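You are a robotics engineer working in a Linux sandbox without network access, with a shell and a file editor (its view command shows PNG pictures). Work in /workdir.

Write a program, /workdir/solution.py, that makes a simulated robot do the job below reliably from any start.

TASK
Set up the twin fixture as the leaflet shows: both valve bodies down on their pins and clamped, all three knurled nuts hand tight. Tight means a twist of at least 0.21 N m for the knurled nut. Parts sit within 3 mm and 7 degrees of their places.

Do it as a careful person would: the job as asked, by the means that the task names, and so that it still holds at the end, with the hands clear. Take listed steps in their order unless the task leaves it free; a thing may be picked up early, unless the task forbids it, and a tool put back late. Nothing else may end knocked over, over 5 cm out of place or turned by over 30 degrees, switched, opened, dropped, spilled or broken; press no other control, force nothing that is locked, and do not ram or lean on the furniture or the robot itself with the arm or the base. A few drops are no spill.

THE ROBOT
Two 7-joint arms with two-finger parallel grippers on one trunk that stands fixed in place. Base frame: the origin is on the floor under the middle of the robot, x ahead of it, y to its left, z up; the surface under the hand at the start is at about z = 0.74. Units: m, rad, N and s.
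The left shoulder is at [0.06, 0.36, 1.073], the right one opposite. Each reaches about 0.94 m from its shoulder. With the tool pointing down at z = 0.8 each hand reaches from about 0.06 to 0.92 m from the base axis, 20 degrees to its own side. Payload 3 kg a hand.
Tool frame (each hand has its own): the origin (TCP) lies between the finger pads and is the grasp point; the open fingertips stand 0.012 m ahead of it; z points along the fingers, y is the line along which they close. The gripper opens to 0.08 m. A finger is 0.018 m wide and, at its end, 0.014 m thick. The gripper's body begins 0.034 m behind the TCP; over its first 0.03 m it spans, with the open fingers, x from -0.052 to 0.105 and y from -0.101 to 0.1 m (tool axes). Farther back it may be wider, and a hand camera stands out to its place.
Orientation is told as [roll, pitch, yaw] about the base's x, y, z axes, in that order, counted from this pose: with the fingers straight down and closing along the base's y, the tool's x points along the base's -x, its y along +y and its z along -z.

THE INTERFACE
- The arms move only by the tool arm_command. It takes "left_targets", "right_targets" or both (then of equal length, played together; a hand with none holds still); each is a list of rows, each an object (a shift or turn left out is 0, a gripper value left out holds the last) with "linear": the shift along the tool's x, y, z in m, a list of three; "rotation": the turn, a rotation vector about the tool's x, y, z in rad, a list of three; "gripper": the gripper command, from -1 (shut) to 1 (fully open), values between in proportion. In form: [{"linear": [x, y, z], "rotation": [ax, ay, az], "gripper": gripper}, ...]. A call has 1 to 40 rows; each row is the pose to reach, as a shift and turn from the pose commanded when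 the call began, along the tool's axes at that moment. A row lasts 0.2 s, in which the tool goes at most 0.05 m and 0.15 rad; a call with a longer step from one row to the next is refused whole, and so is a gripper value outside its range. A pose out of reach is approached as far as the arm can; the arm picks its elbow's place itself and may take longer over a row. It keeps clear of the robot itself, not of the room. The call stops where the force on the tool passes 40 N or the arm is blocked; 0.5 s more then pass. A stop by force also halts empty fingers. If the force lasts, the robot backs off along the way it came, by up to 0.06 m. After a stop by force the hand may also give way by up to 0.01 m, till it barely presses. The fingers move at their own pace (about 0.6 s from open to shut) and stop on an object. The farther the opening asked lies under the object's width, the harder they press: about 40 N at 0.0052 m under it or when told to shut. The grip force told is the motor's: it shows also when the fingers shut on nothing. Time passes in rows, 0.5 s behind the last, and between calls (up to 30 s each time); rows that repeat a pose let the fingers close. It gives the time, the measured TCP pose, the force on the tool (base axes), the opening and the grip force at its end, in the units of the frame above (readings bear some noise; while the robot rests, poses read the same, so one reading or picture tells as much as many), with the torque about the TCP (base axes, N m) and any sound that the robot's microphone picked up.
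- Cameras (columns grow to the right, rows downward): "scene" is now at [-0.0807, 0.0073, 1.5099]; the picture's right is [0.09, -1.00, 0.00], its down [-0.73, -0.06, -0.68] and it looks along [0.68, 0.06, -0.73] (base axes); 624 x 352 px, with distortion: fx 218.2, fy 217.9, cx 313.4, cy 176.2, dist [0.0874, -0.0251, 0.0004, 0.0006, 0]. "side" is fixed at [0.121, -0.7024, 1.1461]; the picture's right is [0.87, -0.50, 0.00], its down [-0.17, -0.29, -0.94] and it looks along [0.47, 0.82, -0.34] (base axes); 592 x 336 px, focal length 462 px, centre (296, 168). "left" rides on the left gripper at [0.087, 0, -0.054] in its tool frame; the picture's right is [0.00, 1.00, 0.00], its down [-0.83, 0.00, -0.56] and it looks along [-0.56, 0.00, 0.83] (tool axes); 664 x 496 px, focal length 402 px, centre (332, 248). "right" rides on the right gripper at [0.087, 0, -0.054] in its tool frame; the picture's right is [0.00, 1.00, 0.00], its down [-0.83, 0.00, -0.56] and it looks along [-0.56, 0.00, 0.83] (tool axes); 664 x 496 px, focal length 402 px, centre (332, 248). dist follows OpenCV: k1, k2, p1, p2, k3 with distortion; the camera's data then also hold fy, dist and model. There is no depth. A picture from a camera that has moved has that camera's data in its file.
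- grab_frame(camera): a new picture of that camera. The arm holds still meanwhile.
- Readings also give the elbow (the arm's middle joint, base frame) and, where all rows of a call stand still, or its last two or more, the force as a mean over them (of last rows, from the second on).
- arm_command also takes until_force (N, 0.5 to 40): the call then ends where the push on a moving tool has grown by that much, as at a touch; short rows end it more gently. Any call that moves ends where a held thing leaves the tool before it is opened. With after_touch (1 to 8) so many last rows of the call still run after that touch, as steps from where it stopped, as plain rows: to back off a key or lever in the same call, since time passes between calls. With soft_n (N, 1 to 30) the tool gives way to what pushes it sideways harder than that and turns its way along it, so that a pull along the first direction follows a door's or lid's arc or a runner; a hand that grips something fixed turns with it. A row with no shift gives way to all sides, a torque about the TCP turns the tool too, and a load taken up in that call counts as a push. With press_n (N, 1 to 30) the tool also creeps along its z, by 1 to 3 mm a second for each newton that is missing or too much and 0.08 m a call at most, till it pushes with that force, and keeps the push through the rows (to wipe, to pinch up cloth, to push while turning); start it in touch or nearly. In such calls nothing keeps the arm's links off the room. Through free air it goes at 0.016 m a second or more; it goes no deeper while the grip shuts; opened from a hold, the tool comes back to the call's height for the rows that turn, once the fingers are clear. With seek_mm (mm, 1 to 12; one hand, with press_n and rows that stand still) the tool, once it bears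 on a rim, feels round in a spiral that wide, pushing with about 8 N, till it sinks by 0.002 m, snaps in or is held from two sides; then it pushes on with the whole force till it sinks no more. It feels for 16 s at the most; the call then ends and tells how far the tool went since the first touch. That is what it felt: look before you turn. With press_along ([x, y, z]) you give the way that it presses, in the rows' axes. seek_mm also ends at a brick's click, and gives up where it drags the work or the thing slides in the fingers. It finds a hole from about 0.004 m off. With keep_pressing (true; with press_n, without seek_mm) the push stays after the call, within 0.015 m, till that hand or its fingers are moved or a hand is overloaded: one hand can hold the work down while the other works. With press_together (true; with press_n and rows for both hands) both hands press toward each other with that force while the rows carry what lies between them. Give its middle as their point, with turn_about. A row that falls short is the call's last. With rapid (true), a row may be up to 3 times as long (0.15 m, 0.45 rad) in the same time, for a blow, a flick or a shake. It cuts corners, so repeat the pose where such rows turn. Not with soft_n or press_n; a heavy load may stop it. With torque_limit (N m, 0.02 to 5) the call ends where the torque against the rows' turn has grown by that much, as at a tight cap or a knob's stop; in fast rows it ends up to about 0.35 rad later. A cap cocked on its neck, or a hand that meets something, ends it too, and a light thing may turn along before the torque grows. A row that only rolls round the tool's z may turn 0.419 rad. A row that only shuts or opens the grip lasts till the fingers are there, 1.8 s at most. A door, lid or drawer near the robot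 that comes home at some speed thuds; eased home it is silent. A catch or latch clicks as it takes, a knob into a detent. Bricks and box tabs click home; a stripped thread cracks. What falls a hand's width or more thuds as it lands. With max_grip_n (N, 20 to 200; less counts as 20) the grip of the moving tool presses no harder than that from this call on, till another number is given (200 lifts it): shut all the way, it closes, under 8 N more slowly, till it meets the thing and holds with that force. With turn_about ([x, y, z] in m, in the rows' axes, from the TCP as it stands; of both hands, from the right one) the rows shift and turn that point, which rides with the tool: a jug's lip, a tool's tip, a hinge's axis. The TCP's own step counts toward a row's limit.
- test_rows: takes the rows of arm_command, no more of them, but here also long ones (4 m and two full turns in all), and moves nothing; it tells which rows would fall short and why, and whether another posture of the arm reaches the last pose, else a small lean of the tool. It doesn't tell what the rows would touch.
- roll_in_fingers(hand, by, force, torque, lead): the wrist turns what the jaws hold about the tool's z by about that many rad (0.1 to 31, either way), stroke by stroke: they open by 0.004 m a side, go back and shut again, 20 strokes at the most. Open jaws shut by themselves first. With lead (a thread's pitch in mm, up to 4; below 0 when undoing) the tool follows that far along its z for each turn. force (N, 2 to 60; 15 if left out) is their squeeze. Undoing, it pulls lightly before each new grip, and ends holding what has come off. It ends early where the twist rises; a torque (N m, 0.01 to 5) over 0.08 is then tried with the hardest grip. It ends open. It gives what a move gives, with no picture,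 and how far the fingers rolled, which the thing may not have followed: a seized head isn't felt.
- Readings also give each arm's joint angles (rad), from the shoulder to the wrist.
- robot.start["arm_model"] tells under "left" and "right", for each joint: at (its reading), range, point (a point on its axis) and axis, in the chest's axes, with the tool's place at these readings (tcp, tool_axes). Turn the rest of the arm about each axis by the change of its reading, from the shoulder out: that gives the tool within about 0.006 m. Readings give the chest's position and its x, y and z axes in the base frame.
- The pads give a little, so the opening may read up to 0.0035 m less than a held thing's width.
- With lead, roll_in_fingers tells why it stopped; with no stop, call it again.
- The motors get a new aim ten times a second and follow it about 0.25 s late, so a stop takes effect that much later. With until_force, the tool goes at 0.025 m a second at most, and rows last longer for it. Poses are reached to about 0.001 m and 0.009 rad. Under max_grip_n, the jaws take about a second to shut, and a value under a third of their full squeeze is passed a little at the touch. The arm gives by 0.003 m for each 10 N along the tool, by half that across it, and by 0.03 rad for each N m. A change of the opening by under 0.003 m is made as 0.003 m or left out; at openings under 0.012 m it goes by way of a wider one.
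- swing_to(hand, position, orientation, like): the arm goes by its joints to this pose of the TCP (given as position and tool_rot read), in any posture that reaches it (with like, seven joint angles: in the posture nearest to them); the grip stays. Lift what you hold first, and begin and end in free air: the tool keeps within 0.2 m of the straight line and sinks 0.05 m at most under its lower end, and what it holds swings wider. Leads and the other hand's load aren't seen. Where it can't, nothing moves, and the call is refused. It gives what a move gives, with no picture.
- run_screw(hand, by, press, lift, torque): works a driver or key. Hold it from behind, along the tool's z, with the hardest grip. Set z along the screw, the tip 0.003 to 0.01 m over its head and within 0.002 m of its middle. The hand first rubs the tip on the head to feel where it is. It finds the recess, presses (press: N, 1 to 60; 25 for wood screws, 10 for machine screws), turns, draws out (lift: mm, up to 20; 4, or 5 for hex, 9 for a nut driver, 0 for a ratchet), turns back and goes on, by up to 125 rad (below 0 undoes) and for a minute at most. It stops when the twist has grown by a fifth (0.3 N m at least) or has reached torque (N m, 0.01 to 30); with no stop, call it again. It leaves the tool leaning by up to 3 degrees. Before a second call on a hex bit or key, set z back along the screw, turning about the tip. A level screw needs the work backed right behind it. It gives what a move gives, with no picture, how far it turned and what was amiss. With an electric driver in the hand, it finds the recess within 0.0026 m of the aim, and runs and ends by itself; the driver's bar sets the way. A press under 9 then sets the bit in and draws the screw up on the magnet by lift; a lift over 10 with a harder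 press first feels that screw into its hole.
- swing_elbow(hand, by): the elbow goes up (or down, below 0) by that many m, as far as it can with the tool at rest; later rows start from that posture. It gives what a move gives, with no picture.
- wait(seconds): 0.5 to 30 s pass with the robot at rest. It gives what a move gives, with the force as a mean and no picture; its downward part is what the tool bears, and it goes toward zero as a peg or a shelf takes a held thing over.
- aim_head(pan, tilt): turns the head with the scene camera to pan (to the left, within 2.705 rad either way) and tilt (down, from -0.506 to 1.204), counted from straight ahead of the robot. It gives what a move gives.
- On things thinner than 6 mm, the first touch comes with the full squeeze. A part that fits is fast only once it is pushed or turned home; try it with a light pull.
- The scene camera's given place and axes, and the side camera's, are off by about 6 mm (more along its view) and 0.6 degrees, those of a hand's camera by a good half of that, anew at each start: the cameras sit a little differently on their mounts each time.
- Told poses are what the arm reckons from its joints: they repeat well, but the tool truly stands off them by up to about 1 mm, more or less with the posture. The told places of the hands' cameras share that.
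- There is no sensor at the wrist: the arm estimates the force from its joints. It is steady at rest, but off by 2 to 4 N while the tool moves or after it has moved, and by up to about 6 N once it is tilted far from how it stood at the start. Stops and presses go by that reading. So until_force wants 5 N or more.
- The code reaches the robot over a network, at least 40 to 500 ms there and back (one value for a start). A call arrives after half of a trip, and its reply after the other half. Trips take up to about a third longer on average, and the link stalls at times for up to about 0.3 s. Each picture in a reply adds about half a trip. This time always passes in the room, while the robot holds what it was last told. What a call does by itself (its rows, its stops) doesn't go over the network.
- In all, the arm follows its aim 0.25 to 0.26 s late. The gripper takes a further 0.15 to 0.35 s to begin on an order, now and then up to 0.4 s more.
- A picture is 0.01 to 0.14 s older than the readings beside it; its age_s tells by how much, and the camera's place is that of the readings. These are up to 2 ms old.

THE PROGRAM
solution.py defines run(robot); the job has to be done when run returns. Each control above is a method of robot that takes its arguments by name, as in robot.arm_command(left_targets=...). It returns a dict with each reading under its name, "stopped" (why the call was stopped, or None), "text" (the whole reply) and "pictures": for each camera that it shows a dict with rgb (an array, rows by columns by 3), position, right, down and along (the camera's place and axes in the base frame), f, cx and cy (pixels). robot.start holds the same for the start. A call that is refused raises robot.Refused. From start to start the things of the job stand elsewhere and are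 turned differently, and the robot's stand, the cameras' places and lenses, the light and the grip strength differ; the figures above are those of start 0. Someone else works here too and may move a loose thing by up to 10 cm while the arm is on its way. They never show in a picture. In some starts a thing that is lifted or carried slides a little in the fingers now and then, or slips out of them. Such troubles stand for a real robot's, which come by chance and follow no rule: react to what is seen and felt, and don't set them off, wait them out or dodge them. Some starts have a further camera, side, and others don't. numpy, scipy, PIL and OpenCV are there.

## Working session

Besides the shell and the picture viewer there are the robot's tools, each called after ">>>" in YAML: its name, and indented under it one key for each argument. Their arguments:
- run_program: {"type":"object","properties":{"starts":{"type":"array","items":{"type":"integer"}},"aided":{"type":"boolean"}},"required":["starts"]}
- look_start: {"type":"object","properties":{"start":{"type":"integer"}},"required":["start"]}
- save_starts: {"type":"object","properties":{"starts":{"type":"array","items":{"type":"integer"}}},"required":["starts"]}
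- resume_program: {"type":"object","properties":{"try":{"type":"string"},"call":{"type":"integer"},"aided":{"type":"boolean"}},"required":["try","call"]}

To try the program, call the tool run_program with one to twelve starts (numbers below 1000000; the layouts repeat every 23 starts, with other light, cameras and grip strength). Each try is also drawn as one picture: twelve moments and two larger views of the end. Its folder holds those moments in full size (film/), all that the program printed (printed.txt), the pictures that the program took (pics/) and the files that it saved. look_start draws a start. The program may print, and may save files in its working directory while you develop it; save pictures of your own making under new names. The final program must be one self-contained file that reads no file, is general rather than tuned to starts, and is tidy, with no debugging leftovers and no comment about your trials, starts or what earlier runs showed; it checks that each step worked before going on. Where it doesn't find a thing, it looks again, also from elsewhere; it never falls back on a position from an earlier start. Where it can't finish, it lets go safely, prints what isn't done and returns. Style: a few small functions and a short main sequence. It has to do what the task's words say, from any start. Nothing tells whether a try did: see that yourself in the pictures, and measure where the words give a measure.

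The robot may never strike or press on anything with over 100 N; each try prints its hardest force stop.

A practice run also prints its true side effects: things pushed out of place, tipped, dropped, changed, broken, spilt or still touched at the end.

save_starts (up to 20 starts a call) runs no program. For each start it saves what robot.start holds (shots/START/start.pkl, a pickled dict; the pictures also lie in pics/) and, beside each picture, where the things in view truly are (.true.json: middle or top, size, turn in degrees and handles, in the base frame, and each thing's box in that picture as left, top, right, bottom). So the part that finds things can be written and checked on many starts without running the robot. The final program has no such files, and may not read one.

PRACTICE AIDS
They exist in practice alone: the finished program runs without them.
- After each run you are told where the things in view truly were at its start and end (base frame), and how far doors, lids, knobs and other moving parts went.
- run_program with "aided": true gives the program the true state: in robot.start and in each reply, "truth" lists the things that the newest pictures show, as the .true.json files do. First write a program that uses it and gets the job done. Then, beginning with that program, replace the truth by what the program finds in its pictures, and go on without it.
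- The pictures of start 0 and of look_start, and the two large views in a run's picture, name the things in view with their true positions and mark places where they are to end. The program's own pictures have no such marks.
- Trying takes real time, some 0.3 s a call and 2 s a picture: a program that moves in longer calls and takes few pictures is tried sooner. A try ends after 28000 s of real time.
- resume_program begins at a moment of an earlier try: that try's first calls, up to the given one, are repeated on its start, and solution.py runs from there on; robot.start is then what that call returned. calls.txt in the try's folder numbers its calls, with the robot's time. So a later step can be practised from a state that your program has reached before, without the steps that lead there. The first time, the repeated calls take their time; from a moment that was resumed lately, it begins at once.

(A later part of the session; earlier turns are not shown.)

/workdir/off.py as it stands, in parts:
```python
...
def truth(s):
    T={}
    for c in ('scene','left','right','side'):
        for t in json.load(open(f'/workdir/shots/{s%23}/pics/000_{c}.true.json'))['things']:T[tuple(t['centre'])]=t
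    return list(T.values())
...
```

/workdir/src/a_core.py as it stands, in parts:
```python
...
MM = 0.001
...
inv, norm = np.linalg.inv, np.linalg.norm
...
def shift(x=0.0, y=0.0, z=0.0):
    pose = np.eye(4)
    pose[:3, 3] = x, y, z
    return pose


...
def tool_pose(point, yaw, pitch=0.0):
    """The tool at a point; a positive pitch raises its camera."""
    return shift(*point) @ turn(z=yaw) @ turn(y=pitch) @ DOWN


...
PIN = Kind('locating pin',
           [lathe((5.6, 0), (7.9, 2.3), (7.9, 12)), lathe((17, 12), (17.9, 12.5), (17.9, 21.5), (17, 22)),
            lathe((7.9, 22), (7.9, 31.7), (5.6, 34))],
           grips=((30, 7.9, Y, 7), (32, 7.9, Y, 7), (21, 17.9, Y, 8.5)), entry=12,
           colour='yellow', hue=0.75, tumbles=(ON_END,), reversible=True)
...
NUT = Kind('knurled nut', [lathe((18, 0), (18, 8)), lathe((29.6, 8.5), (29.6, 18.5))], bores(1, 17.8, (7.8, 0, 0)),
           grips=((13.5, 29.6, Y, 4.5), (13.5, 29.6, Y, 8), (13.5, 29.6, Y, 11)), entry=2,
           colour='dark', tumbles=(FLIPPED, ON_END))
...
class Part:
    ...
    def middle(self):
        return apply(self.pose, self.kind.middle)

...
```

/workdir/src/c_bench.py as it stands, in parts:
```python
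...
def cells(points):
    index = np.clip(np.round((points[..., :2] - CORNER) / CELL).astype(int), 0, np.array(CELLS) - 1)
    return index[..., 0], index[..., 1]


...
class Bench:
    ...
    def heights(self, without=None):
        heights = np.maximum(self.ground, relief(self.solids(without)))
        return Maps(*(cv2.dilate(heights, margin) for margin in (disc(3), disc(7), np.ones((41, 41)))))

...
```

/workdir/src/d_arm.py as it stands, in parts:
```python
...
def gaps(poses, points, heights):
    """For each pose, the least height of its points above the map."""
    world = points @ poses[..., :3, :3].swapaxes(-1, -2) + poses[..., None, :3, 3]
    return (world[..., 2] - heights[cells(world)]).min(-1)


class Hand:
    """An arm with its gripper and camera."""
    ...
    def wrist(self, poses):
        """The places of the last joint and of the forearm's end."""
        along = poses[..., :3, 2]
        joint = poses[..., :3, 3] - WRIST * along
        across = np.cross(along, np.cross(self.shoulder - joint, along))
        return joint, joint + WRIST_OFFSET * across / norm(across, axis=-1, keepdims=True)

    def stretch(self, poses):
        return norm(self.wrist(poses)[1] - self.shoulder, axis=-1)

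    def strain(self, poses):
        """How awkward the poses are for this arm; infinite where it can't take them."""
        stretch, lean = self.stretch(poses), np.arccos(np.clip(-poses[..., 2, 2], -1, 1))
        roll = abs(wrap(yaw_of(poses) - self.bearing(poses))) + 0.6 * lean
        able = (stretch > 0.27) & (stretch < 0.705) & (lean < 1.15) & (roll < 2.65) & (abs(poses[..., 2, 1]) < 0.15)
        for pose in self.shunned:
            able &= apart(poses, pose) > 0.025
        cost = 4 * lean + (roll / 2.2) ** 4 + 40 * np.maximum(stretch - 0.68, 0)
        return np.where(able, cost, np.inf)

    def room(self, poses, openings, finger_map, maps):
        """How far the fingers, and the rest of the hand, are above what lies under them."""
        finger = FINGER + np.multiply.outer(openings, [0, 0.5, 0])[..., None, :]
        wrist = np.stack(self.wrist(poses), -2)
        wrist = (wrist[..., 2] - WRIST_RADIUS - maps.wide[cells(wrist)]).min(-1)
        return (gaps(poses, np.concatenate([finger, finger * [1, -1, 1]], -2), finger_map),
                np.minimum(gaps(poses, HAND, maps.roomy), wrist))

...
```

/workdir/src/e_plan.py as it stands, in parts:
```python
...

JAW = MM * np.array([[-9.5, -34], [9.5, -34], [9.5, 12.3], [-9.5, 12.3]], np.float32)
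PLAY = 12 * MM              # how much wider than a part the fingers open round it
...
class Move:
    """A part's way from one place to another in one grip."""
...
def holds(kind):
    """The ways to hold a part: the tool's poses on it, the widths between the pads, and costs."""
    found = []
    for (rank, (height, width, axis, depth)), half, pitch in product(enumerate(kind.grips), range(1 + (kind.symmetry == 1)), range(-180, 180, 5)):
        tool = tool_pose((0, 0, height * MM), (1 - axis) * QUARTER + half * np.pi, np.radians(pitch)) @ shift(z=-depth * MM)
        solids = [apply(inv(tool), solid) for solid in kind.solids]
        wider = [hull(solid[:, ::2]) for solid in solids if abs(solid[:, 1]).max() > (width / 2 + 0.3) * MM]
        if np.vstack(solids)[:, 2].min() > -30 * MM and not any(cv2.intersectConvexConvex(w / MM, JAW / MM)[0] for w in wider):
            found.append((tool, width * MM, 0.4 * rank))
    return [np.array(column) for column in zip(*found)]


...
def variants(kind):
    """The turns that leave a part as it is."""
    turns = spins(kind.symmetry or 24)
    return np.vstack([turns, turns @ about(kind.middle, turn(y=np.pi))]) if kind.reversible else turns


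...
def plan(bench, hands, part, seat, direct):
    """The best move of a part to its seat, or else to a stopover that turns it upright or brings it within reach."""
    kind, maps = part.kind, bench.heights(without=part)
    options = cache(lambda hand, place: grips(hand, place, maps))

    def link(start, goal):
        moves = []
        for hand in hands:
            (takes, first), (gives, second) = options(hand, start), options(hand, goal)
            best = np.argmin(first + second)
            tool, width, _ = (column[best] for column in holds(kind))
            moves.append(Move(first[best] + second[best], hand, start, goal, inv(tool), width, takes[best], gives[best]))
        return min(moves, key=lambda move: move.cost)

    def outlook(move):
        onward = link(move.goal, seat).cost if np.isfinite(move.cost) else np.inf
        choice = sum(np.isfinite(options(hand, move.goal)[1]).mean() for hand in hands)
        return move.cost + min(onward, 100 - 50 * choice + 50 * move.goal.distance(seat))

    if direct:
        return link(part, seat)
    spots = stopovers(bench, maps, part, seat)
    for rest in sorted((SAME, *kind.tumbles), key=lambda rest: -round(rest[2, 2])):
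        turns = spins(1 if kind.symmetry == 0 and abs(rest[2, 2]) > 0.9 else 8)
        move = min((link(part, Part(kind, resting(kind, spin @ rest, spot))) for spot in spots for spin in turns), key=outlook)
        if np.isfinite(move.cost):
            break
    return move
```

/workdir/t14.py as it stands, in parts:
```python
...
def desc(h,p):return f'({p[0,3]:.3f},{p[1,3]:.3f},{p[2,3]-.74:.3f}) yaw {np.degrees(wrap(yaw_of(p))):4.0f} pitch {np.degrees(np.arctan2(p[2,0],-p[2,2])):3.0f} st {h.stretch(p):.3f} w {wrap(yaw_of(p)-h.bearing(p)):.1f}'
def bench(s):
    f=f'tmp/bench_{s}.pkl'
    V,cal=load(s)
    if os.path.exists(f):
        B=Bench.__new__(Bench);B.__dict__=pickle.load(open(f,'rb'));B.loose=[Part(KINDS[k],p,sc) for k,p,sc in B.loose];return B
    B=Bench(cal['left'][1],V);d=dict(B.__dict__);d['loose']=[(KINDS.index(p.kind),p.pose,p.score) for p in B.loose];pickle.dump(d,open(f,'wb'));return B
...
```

```bash
cd /workdir; python3 - <<'E'
d=open('src/d_arm.py').read()
d=d.replace("(stretch < 0.705)","(stretch < 0.715)")
d=d.replace("cost = 4 * lean + (roll / 2.2) ** 4 + 40 * np.maximum(stretch - 0.68, 0)","cost = 3 * lean * (1 + lean) + (roll / 2.2) ** 4 + 2500 * np.maximum(stretch - 0.68, 0) ** 2")
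open('src/d_arm.py','w').write(d)
e=open('src/e_plan.py').read()
e=e.replace("JAW = MM * np.array([[-9.5, -34], [9.5, -34], [9.5, 12.3], [-9.5, 12.3]], np.float32)","JAW = np.array([[-10.2, -34], [10.2, -34], [10.2, 13.2], [-10.2, 13.2]], np.float32)      # mm, with a margin")
e=e.replace("cv2.intersectConvexConvex(w / MM, JAW / MM)[0]","cv2.intersectConvexConvex(w / MM, JAW)[0]")
e=e.replace("""            best = np.argmin(first + second)
            tool, width, _ = (column[best] for column in holds(kind))
            moves.append(Move(first[best] + second[best], hand, start, goal, inv(tool), width, takes[best], gives[best]))
""","""            unscrewable = (tools[:, 2, 2] > -0.999) & (kind is NUT and goal is seat)
            cost = np.where(unscrewable, np.inf, first + second)
            best = cost.argmin()
            moves.append(Move(cost[best], hand, start, goal, inv(tools[best]), widths[best], takes[best], gives[best]))
""")
e=e.replace("    options = cache(","    tools, widths, _ = holds(kind)\n    options = cache(")
open('src/e_plan.py','w').write(e)
E
python3 t14.py 2 3 4 6 > tmp/a.txt & python3 t14.py 12 14 16 17 > tmp/b.txt; wait; cat tmp/a.txt tmp/b.txt
```

```text
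locating pin 88; valve body 144; heel post 216; bridge clamp 216; strap clamp 576; washer 144; knurled nut 216; == 2 [ 0.59 -0.05]
locati STOP l c13.1 w18 (0.496,0.076,0.017) yaw   -1 pitch -25 st 0.398 w 1.4 -> (0.540,-0.106,0.045) yaw -135 pitch  65 st 0.633 w -0.8 2.6s
knurle STOP r c3.4 w30 (0.887,-0.421,0.018) yaw   -2 pitch -20 st 0.692 w -0.7 -> (0.430,0.148,0.018) yaw  105 pitch -20 st 0.518 w 0.1 2.7s
== 3 [0.59 0.2 ]
locati STOP l c2.4 w18 (0.513,0.283,0.016) yaw   -1 pitch  -0 st 0.387 w 0.9 -> (0.549,0.149,0.036) yaw    0 pitch  -0 st 0.454 w 1.2 3.5s
locati STOP l c11.9 w18 (0.537,0.149,0.035) yaw    0 pitch -30 st 0.383 w 1.2 -> (0.607,0.042,0.044) yaw -105 pitch  60 st 0.642 w -0.5 2.1s
valve   l c2.7 w50 (0.429,0.152,0.017) yaw  -14 pitch  -0 st 0.353 w 1.0 -> (0.589,0.148,0.047) yaw  -90 pitch  -0 st 0.488 w -0.4 0.0s
strap   l c2.5 w70 (0.540,-0.039,0.012) yaw -123 pitch  -0 st 0.548 w -0.7 -> (0.589,0.088,0.062) yaw   -0 pitch  -0 st 0.511 w 1.3 0.0s
washer  r c4.4 w23 (0.784,-0.077,0.029) yaw   58 pitch -20 st 0.651 w -0.1 -> (0.587,0.301,0.076) yaw   45 pitch -20 st 0.699 w -0.9 0.1s
== 4 [0.64 0.05]
locati STOP l c2.4 w18 (0.727,0.113,0.018) yaw -177 pitch  -0 st 0.633 w -2.0 -> (0.592,0.000,0.038) yaw    0 pitch  -0 st 0.561 w 1.4 3.1s
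locati STOP l c11.4 w18 (0.587,0.000,0.036) yaw    0 pitch -35 st 0.492 w 1.4 -> (0.592,-0.076,0.046) yaw -120 pitch  55 st 0.667 w -0.6 2.0s
== 6 [ 0.64 -0.  ]
locati STOP r c12.4 w18 (0.539,-0.018,0.017) yaw    1 pitch -30 st 0.457 w -1.4 -> (0.591,0.054,0.045) yaw  135 pitch  60 st 0.612 w 0.9 1.9s
heel p  l c12.4 w16 (0.524,0.361,0.017) yaw   -4 pitch -30 st 0.337 w 0.7 -> (0.632,-0.139,0.045) yaw -150 pitch  60 st 0.659 w -1.1 0.1s
locating pin 88; valve body 144; heel post 216; bridge clamp 216; strap clamp 576; washer 144; knurled nut 216; == 12 [0.54 0.05]
valve   r c4.1 w50 (0.363,0.397,0.018) yaw   79 pitch -10 st 0.705 w -0.6 -> (0.541,0.099,0.048) yaw   90 pitch -10 st 0.560 w 0.0 0.0s
== 14 [0.64 0.15]
heel p  l c5.8 w16 (0.891,0.579,0.038) yaw   16 pitch -30 st 0.699 w 0.8 -> (0.638,0.287,0.046) yaw  -45 pitch -30 st 0.444 w 0.1 0.1s
== 16 [ 0.74 -0.05]
NO PLAN locating pin [array([0.95, 0.3 , 0.76])]
strap   r c3.1 w26 (0.680,-0.304,0.013) yaw  -54 pitch  -5 st 0.538 w -1.8 -> (0.739,0.059,0.063) yaw   90 pitch  -5 st 0.704 w 0.2 0.0s
knurle STOP r c5.3 w30 (0.845,-0.114,0.021) yaw -180 pitch  15 st 0.699 w 2.1 -> (0.619,0.111,0.021) yaw  105 pitch  15 st 0.676 w 0.3 2.1s
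== 17 [ 0.74 -0.05]
locati STOP l c5.8 w8 (0.830,0.023,0.038) yaw  -59 pitch -25 st 0.701 w 0.2 -> (0.540,-0.247,0.038) yaw  -90 pitch -25 st 0.637 w 0.1 1.8s
locati  l c9.2 w8 (0.863,0.133,0.038) yaw -180 pitch  20 st 0.695 w -2.1 -> (0.738,-0.079,0.046) yaw -135 pitch  20 st 0.714 w -1.0 0.1s
locati  l c3.3 w8 (0.877,0.369,0.039) yaw    0 pitch -15 st 0.689 w 0.8 -> (0.738,-0.020,0.047) yaw  -60 pitch -15 st 0.655 w 0.3 0.1s
valve   r c2.8 w50 (0.628,0.149,0.018) yaw  158 pitch  -0 st 0.683 w 1.2 -> (0.739,-0.100,0.048) yaw   90 pitch  -0 st 0.644 w 0.4 0.0s
strap   r c2.4 w26 (0.707,-0.541,0.014) yaw   37 pitch  -0 st 0.595 w 0.1 -> (0.739,-0.161,0.064) yaw  -90 pitch  -0 st 0.623 w -2.6 0.0s
strap   l c2.3 w26 (0.612,-0.205,0.014) yaw -102 pitch  -5 st 0.702 w -0.2 -> (0.739,0.062,0.064) yaw  -90 pitch  -5 st 0.650 w -0.4 0.0s
knurle STOP r c4.5 w30 (0.827,-0.102,0.018) yaw -179 pitch   5 st 0.714 w 2.0 -> (0.619,0.150,0.018) yaw  120 pitch   5 st 0.681 w 0.6 2.1s
```

```bash
cd /workdir; cat > t15.py <<'E'
from t14 import *
B=bench(16);h=Hand(R,'left');p=max(B.of(PIN),key=lambda p:p.middle[0]);print(p.middle);maps=B.heights(without=p)
tools,widths,costs=holds(PIN)
poses=p.pose@variants(PIN)@tools[:,None];c=h.strain(poses)
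for i,j in zip(*np.isfinite(c).nonzero()):
    P=poses[i,j];f,r=h.room(P,widths[i]+PLAY,maps.tight,maps);w=np.stack(h.wrist(P),-2)
    print(desc(h,P),widths[i],np.array([f,gaps(P,HAND,maps.roomy),*(w[:,2]-WRIST_RADIUS-maps.wide[cells(w)])])*1e3)
print(np.vstack(B.leaflet[:1])[::2])
print(np.sort(h.stretch(poses).ravel())[:10])
E
python3 t15.py
```

```text
[0.95 0.3  0.76]
(0.943,0.297,0.024) yaw   14 pitch -65 st 0.714 w 1.1 0.0179 [ 11.36 -64.08  16.57  -3.98]
(0.944,0.303,0.024) yaw  -31 pitch -65 st 0.714 w 0.3 0.0179 [ 11.36 -64.08  37.07   5.99]
(0.944,0.297,0.025) yaw   14 pitch -60 st 0.713 w 1.1 0.0179 [ 11.46 -54.05  33.25  -3.25]
(0.944,0.303,0.025) yaw  -31 pitch -60 st 0.714 w 0.3 0.0179 [ 11.46 -65.85  11.95  10.08]
(0.944,0.299,0.025) yaw   -1 pitch -55 st 0.715 w 0.8 0.0179 [ 11.62 -43.6   49.11 -21.55]
(0.944,0.297,0.025) yaw   14 pitch -55 st 0.713 w 1.1 0.0179 [ 11.62 -43.6   49.11   3.39]
(0.945,0.303,0.025) yaw  -31 pitch -55 st 0.715 w 0.3 0.0179 [ 11.62 -54.    20.61  16.76]
(0.944,0.301,0.025) yaw  -16 pitch -55 st 0.714 w 0.6 0.0179 [ 11.62 -54.    49.11  -8.9 ]
(0.944,0.299,0.026) yaw   -1 pitch -50 st 0.713 w 0.8 0.0179 [ 11.86 -32.81  64.02  -2.6 ]
(0.944,0.297,0.026) yaw   14 pitch -50 st 0.714 w 1.1 0.0179 [ 11.86 -37.1   64.02  14.38]
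(0.944,0.301,0.026) yaw  -16 pitch -50 st 0.713 w 0.6 0.0179 [ 11.86 -41.9   64.02   5.23]
(0.945,0.299,0.026) yaw   -1 pitch -45 st 0.714 w 0.8 0.0179 [ 12.16 -21.77  77.88  16.14]
(0.945,0.301,0.026) yaw  -16 pitch -45 st 0.714 w 0.6 0.0179 [ 12.16 -22.48  77.88  21.26]
(0.944,0.297,0.026) yaw -166 pitch  50 st 0.714 w -2.0 0.0179 [ 11.86 -37.1   64.02  14.38]
(0.944,0.297,0.025) yaw -166 pitch  55 st 0.713 w -2.0 0.0179 [ 11.62 -39.75  49.11   3.39]
[[ 0.88 -0.22  0.74]
 [ 0.88 -0.22  0.76]
 [ 0.89 -0.22  0.74]
 [ 0.89 -0.22  0.76]]
[0.71 0.71 0.71 0.71 0.71 0.71 0.71 0.71 0.71 0.71]
```

```bash
cd /workdir; cat > t15.py <<'E'
from t14 import *
B=bench(16);h=Hand(R,'left');p=max(B.of(PIN),key=lambda p:p.middle[0]);print(p.middle*1e3,[t['centre'] for t in truth(16) if t['centre'][0]>.9]);maps=B.heights(without=p)
for H,d in((32,7),(32,9),(32,10),(33,10)):
 for yaw in (-4,10,20,176,190):
  for pit in (25,30,35,40,45):
    P=tool_pose(p.pose[:3,3]+[0,0,H*MM],np.radians(yaw),np.radians(pit)*(1 if yaw>90 else -1))@shift(z=-d*MM)
    if h.stretch(P)<.719:
        f,r=h.room(P,.008+PLAY,maps.tight,maps);w=np.stack(h.wrist(P),-2)
        print(H,d,desc(h,P),np.array([gaps(P,HAND,maps.roomy),gaps(P,HAND,np.full(CELLS,.74)),*(w[:,2]-WRIST_RADIUS-maps.wide[cells(w)])])*1e3)
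print(np.vstack(B.leaflet[:1])*1e3)
E
python3 t15.py
```

```text
[950.65 299.07 756.31] [[0.949, 0.3, 0.757]]
32 7 (0.946,0.299,0.037) yaw   -4 pitch -40 st 0.715 w 0.8 [ -0.71  15.74 100.43  43.87]
32 7 (0.946,0.299,0.036) yaw   -4 pitch -45 st 0.712 w 0.8 [-11.83   7.27  87.82  25.6 ]
32 7 (0.946,0.298,0.037) yaw   10 pitch -40 st 0.716 w 1.0 [-22.66  15.74 100.43  48.98]
32 7 (0.946,0.298,0.036) yaw   10 pitch -45 st 0.713 w 1.0 [-17.19   7.27  87.82  33.01]
32 7 (0.946,0.297,0.036) yaw   20 pitch -45 st 0.716 w 1.2 [-52.19   7.27  87.82  43.71]
32 7 (0.946,0.299,0.037) yaw  176 pitch  40 st 0.715 w -2.4 [ 19.19  34.65 100.43  43.87]
32 7 (0.946,0.299,0.036) yaw  176 pitch  45 st 0.712 w -2.4 [17.81 28.48 87.82 25.6 ]
32 7 (0.946,0.298,0.037) yaw -170 pitch  40 st 0.716 w -2.1 [-22.66  34.65 100.43  48.98]
32 7 (0.946,0.298,0.036) yaw -170 pitch  45 st 0.713 w -2.1 [-17.19  28.48  87.82  33.01]
32 9 (0.946,0.299,0.039) yaw   -4 pitch -35 st 0.718 w 0.8 [  6.16  25.97 113.44  62.96]
32 9 (0.945,0.299,0.038) yaw   -4 pitch -40 st 0.713 w 0.8 [  0.82  17.27 101.97  45.4 ]
32 9 (0.944,0.300,0.038) yaw   -4 pitch -45 st 0.710 w 0.8 [-10.42   8.68  89.24  27.01]
32 9 (0.945,0.298,0.038) yaw   10 pitch -40 st 0.715 w 1.0 [-21.13  17.27 101.97  50.52]
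32 9 (0.944,0.298,0.038) yaw   10 pitch -45 st 0.711 w 1.0 [-15.78   8.68  89.24  34.42]
32 9 (0.945,0.297,0.038) yaw   20 pitch -40 st 0.719 w 1.2 [-49.28  17.27 101.97  58.63]
32 9 (0.945,0.297,0.038) yaw   20 pitch -45 st 0.715 w 1.2 [-50.78   8.68  89.24  45.12]
32 9 (0.946,0.299,0.039) yaw  176 pitch  35 st 0.718 w -2.4 [ 21.9   42.44 113.44  62.96]
32 9 (0.945,0.299,0.038) yaw  176 pitch  40 st 0.713 w -2.4 [ 20.72  36.19 101.97  45.4 ]
32 9 (0.944,0.300,0.038) yaw  176 pitch  45 st 0.710 w -2.4 [29.18 29.89 89.24 27.01]
32 9 (0.945,0.298,0.038) yaw -170 pitch  40 st 0.715 w -2.1 [-21.13  36.19 101.97  50.52]
32 9 (0.944,0.298,0.038) yaw -170 pitch  45 st 0.711 w -2.1 [-15.78  29.89  89.24  34.42]
32 10 (0.945,0.299,0.039) yaw   -4 pitch -35 st 0.718 w 0.8 [  6.98  26.79 114.26  63.78]
32 10 (0.944,0.300,0.039) yaw   -4 pitch -40 st 0.712 w 0.8 [ -1.77  18.04 102.73  46.17]
32 10 (0.944,0.300,0.038) yaw   -4 pitch -45 st 0.709 w 0.8 [-9.71  9.39 89.94 27.72]
32 10 (0.944,0.298,0.039) yaw   10 pitch -40 st 0.714 w 1.0 [-13.51  18.04 102.73  51.28]
32 10 (0.944,0.298,0.038) yaw   10 pitch -45 st 0.710 w 1.0 [-15.07   9.39  89.94  35.13]
32 10 (0.945,0.297,0.039) yaw   20 pitch -40 st 0.718 w 1.2 [-48.51  18.04 102.73  59.4 ]
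32 10 (0.944,0.297,0.038) yaw   20 pitch -45 st 0.714 w 1.2 [-50.07   9.39  89.94  45.83]
32 10 (0.945,0.299,0.039) yaw  176 pitch  35 st 0.718 w -2.4 [ 22.72  43.26 114.26  63.78]
32 10 (0.944,0.300,0.039) yaw  176 pitch  40 st 0.712 w -2.4 [ 21.49  36.95 102.73  46.17]
32 10 (0.944,0.300,0.038) yaw  176 pitch  45 st 0.709 w -2.4 [29.88 30.6  89.94 27.72]
32 10 (0.944,0.298,0.039) yaw -170 pitch  40 st 0.714 w -2.1 [-13.51  36.95 102.73  51.28]
32 10 (0.944,0.298,0.038) yaw -170 pitch  45 st 0.710 w -2.1 [-15.07  30.6   89.94  35.13]
33 10 (0.945,0.299,0.040) yaw   -4 pitch -35 st 0.717 w 0.8 [  7.98  27.79 115.26  64.78]
33 10 (0.944,0.300,0.040) yaw   -4 pitch -40 st 0.712 w 0.8 [ -0.77  19.04 103.73  47.17]
33 10 (0.944,0.300,0.039) yaw   -4 pitch -45 st 0.709 w 0.8 [-8.71 10.39 90.94 28.72]
33 10 (0.944,0.298,0.040) yaw   10 pitch -40 st 0.714 w 1.0 [-12.51  19.04 103.73  52.27]
33 10 (0.944,0.298,0.039) yaw   10 pitch -45 st 0.710 w 1.0 [-14.07  10.39  90.94  36.11]
33 10 (0.945,0.297,0.040) yaw   20 pitch -40 st 0.718 w 1.2 [-47.51  19.04 103.73  60.37]
33 10 (0.944,0.297,0.039) yaw   20 pitch -45 st 0.714 w 1.2 [-49.07  10.39  90.94  46.79]
33 10 (0.945,0.299,0.040) yaw  176 pitch  35 st 0.717 w -2.4 [ 23.72  44.26 115.26  64.78]
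33 10 (0.944,0.300,0.040) yaw  176 pitch  40 st 0.712 w -2.4 [ 22.49  37.95 103.73  47.17]
33 10 (0.944,0.300,0.039) yaw  176 pitch  45 st 0.709 w -2.4 [30.88 31.6  90.94 28.72]
33 10 (0.944,0.298,0.040) yaw -170 pitch  40 st 0.714 w -2.1 [-12.51  37.95 103.73  52.27]
33 10 (0.944,0.298,0.039) yaw -170 pitch  45 st 0.710 w -2.1 [-14.07  31.6   90.94  36.11]
[[ 883.94 -217.26  739.31]
 [ 914.07  213.68  739.31]
 [ 883.94 -217.26  758.81]
 [ 914.07  213.68  758.81]
 [ 893.92 -217.96  739.31]
 [ 924.05  212.99  739.31]
 [ 893.92 -217.96  758.81]
 [ 924.05  212.99  758.81]]
```

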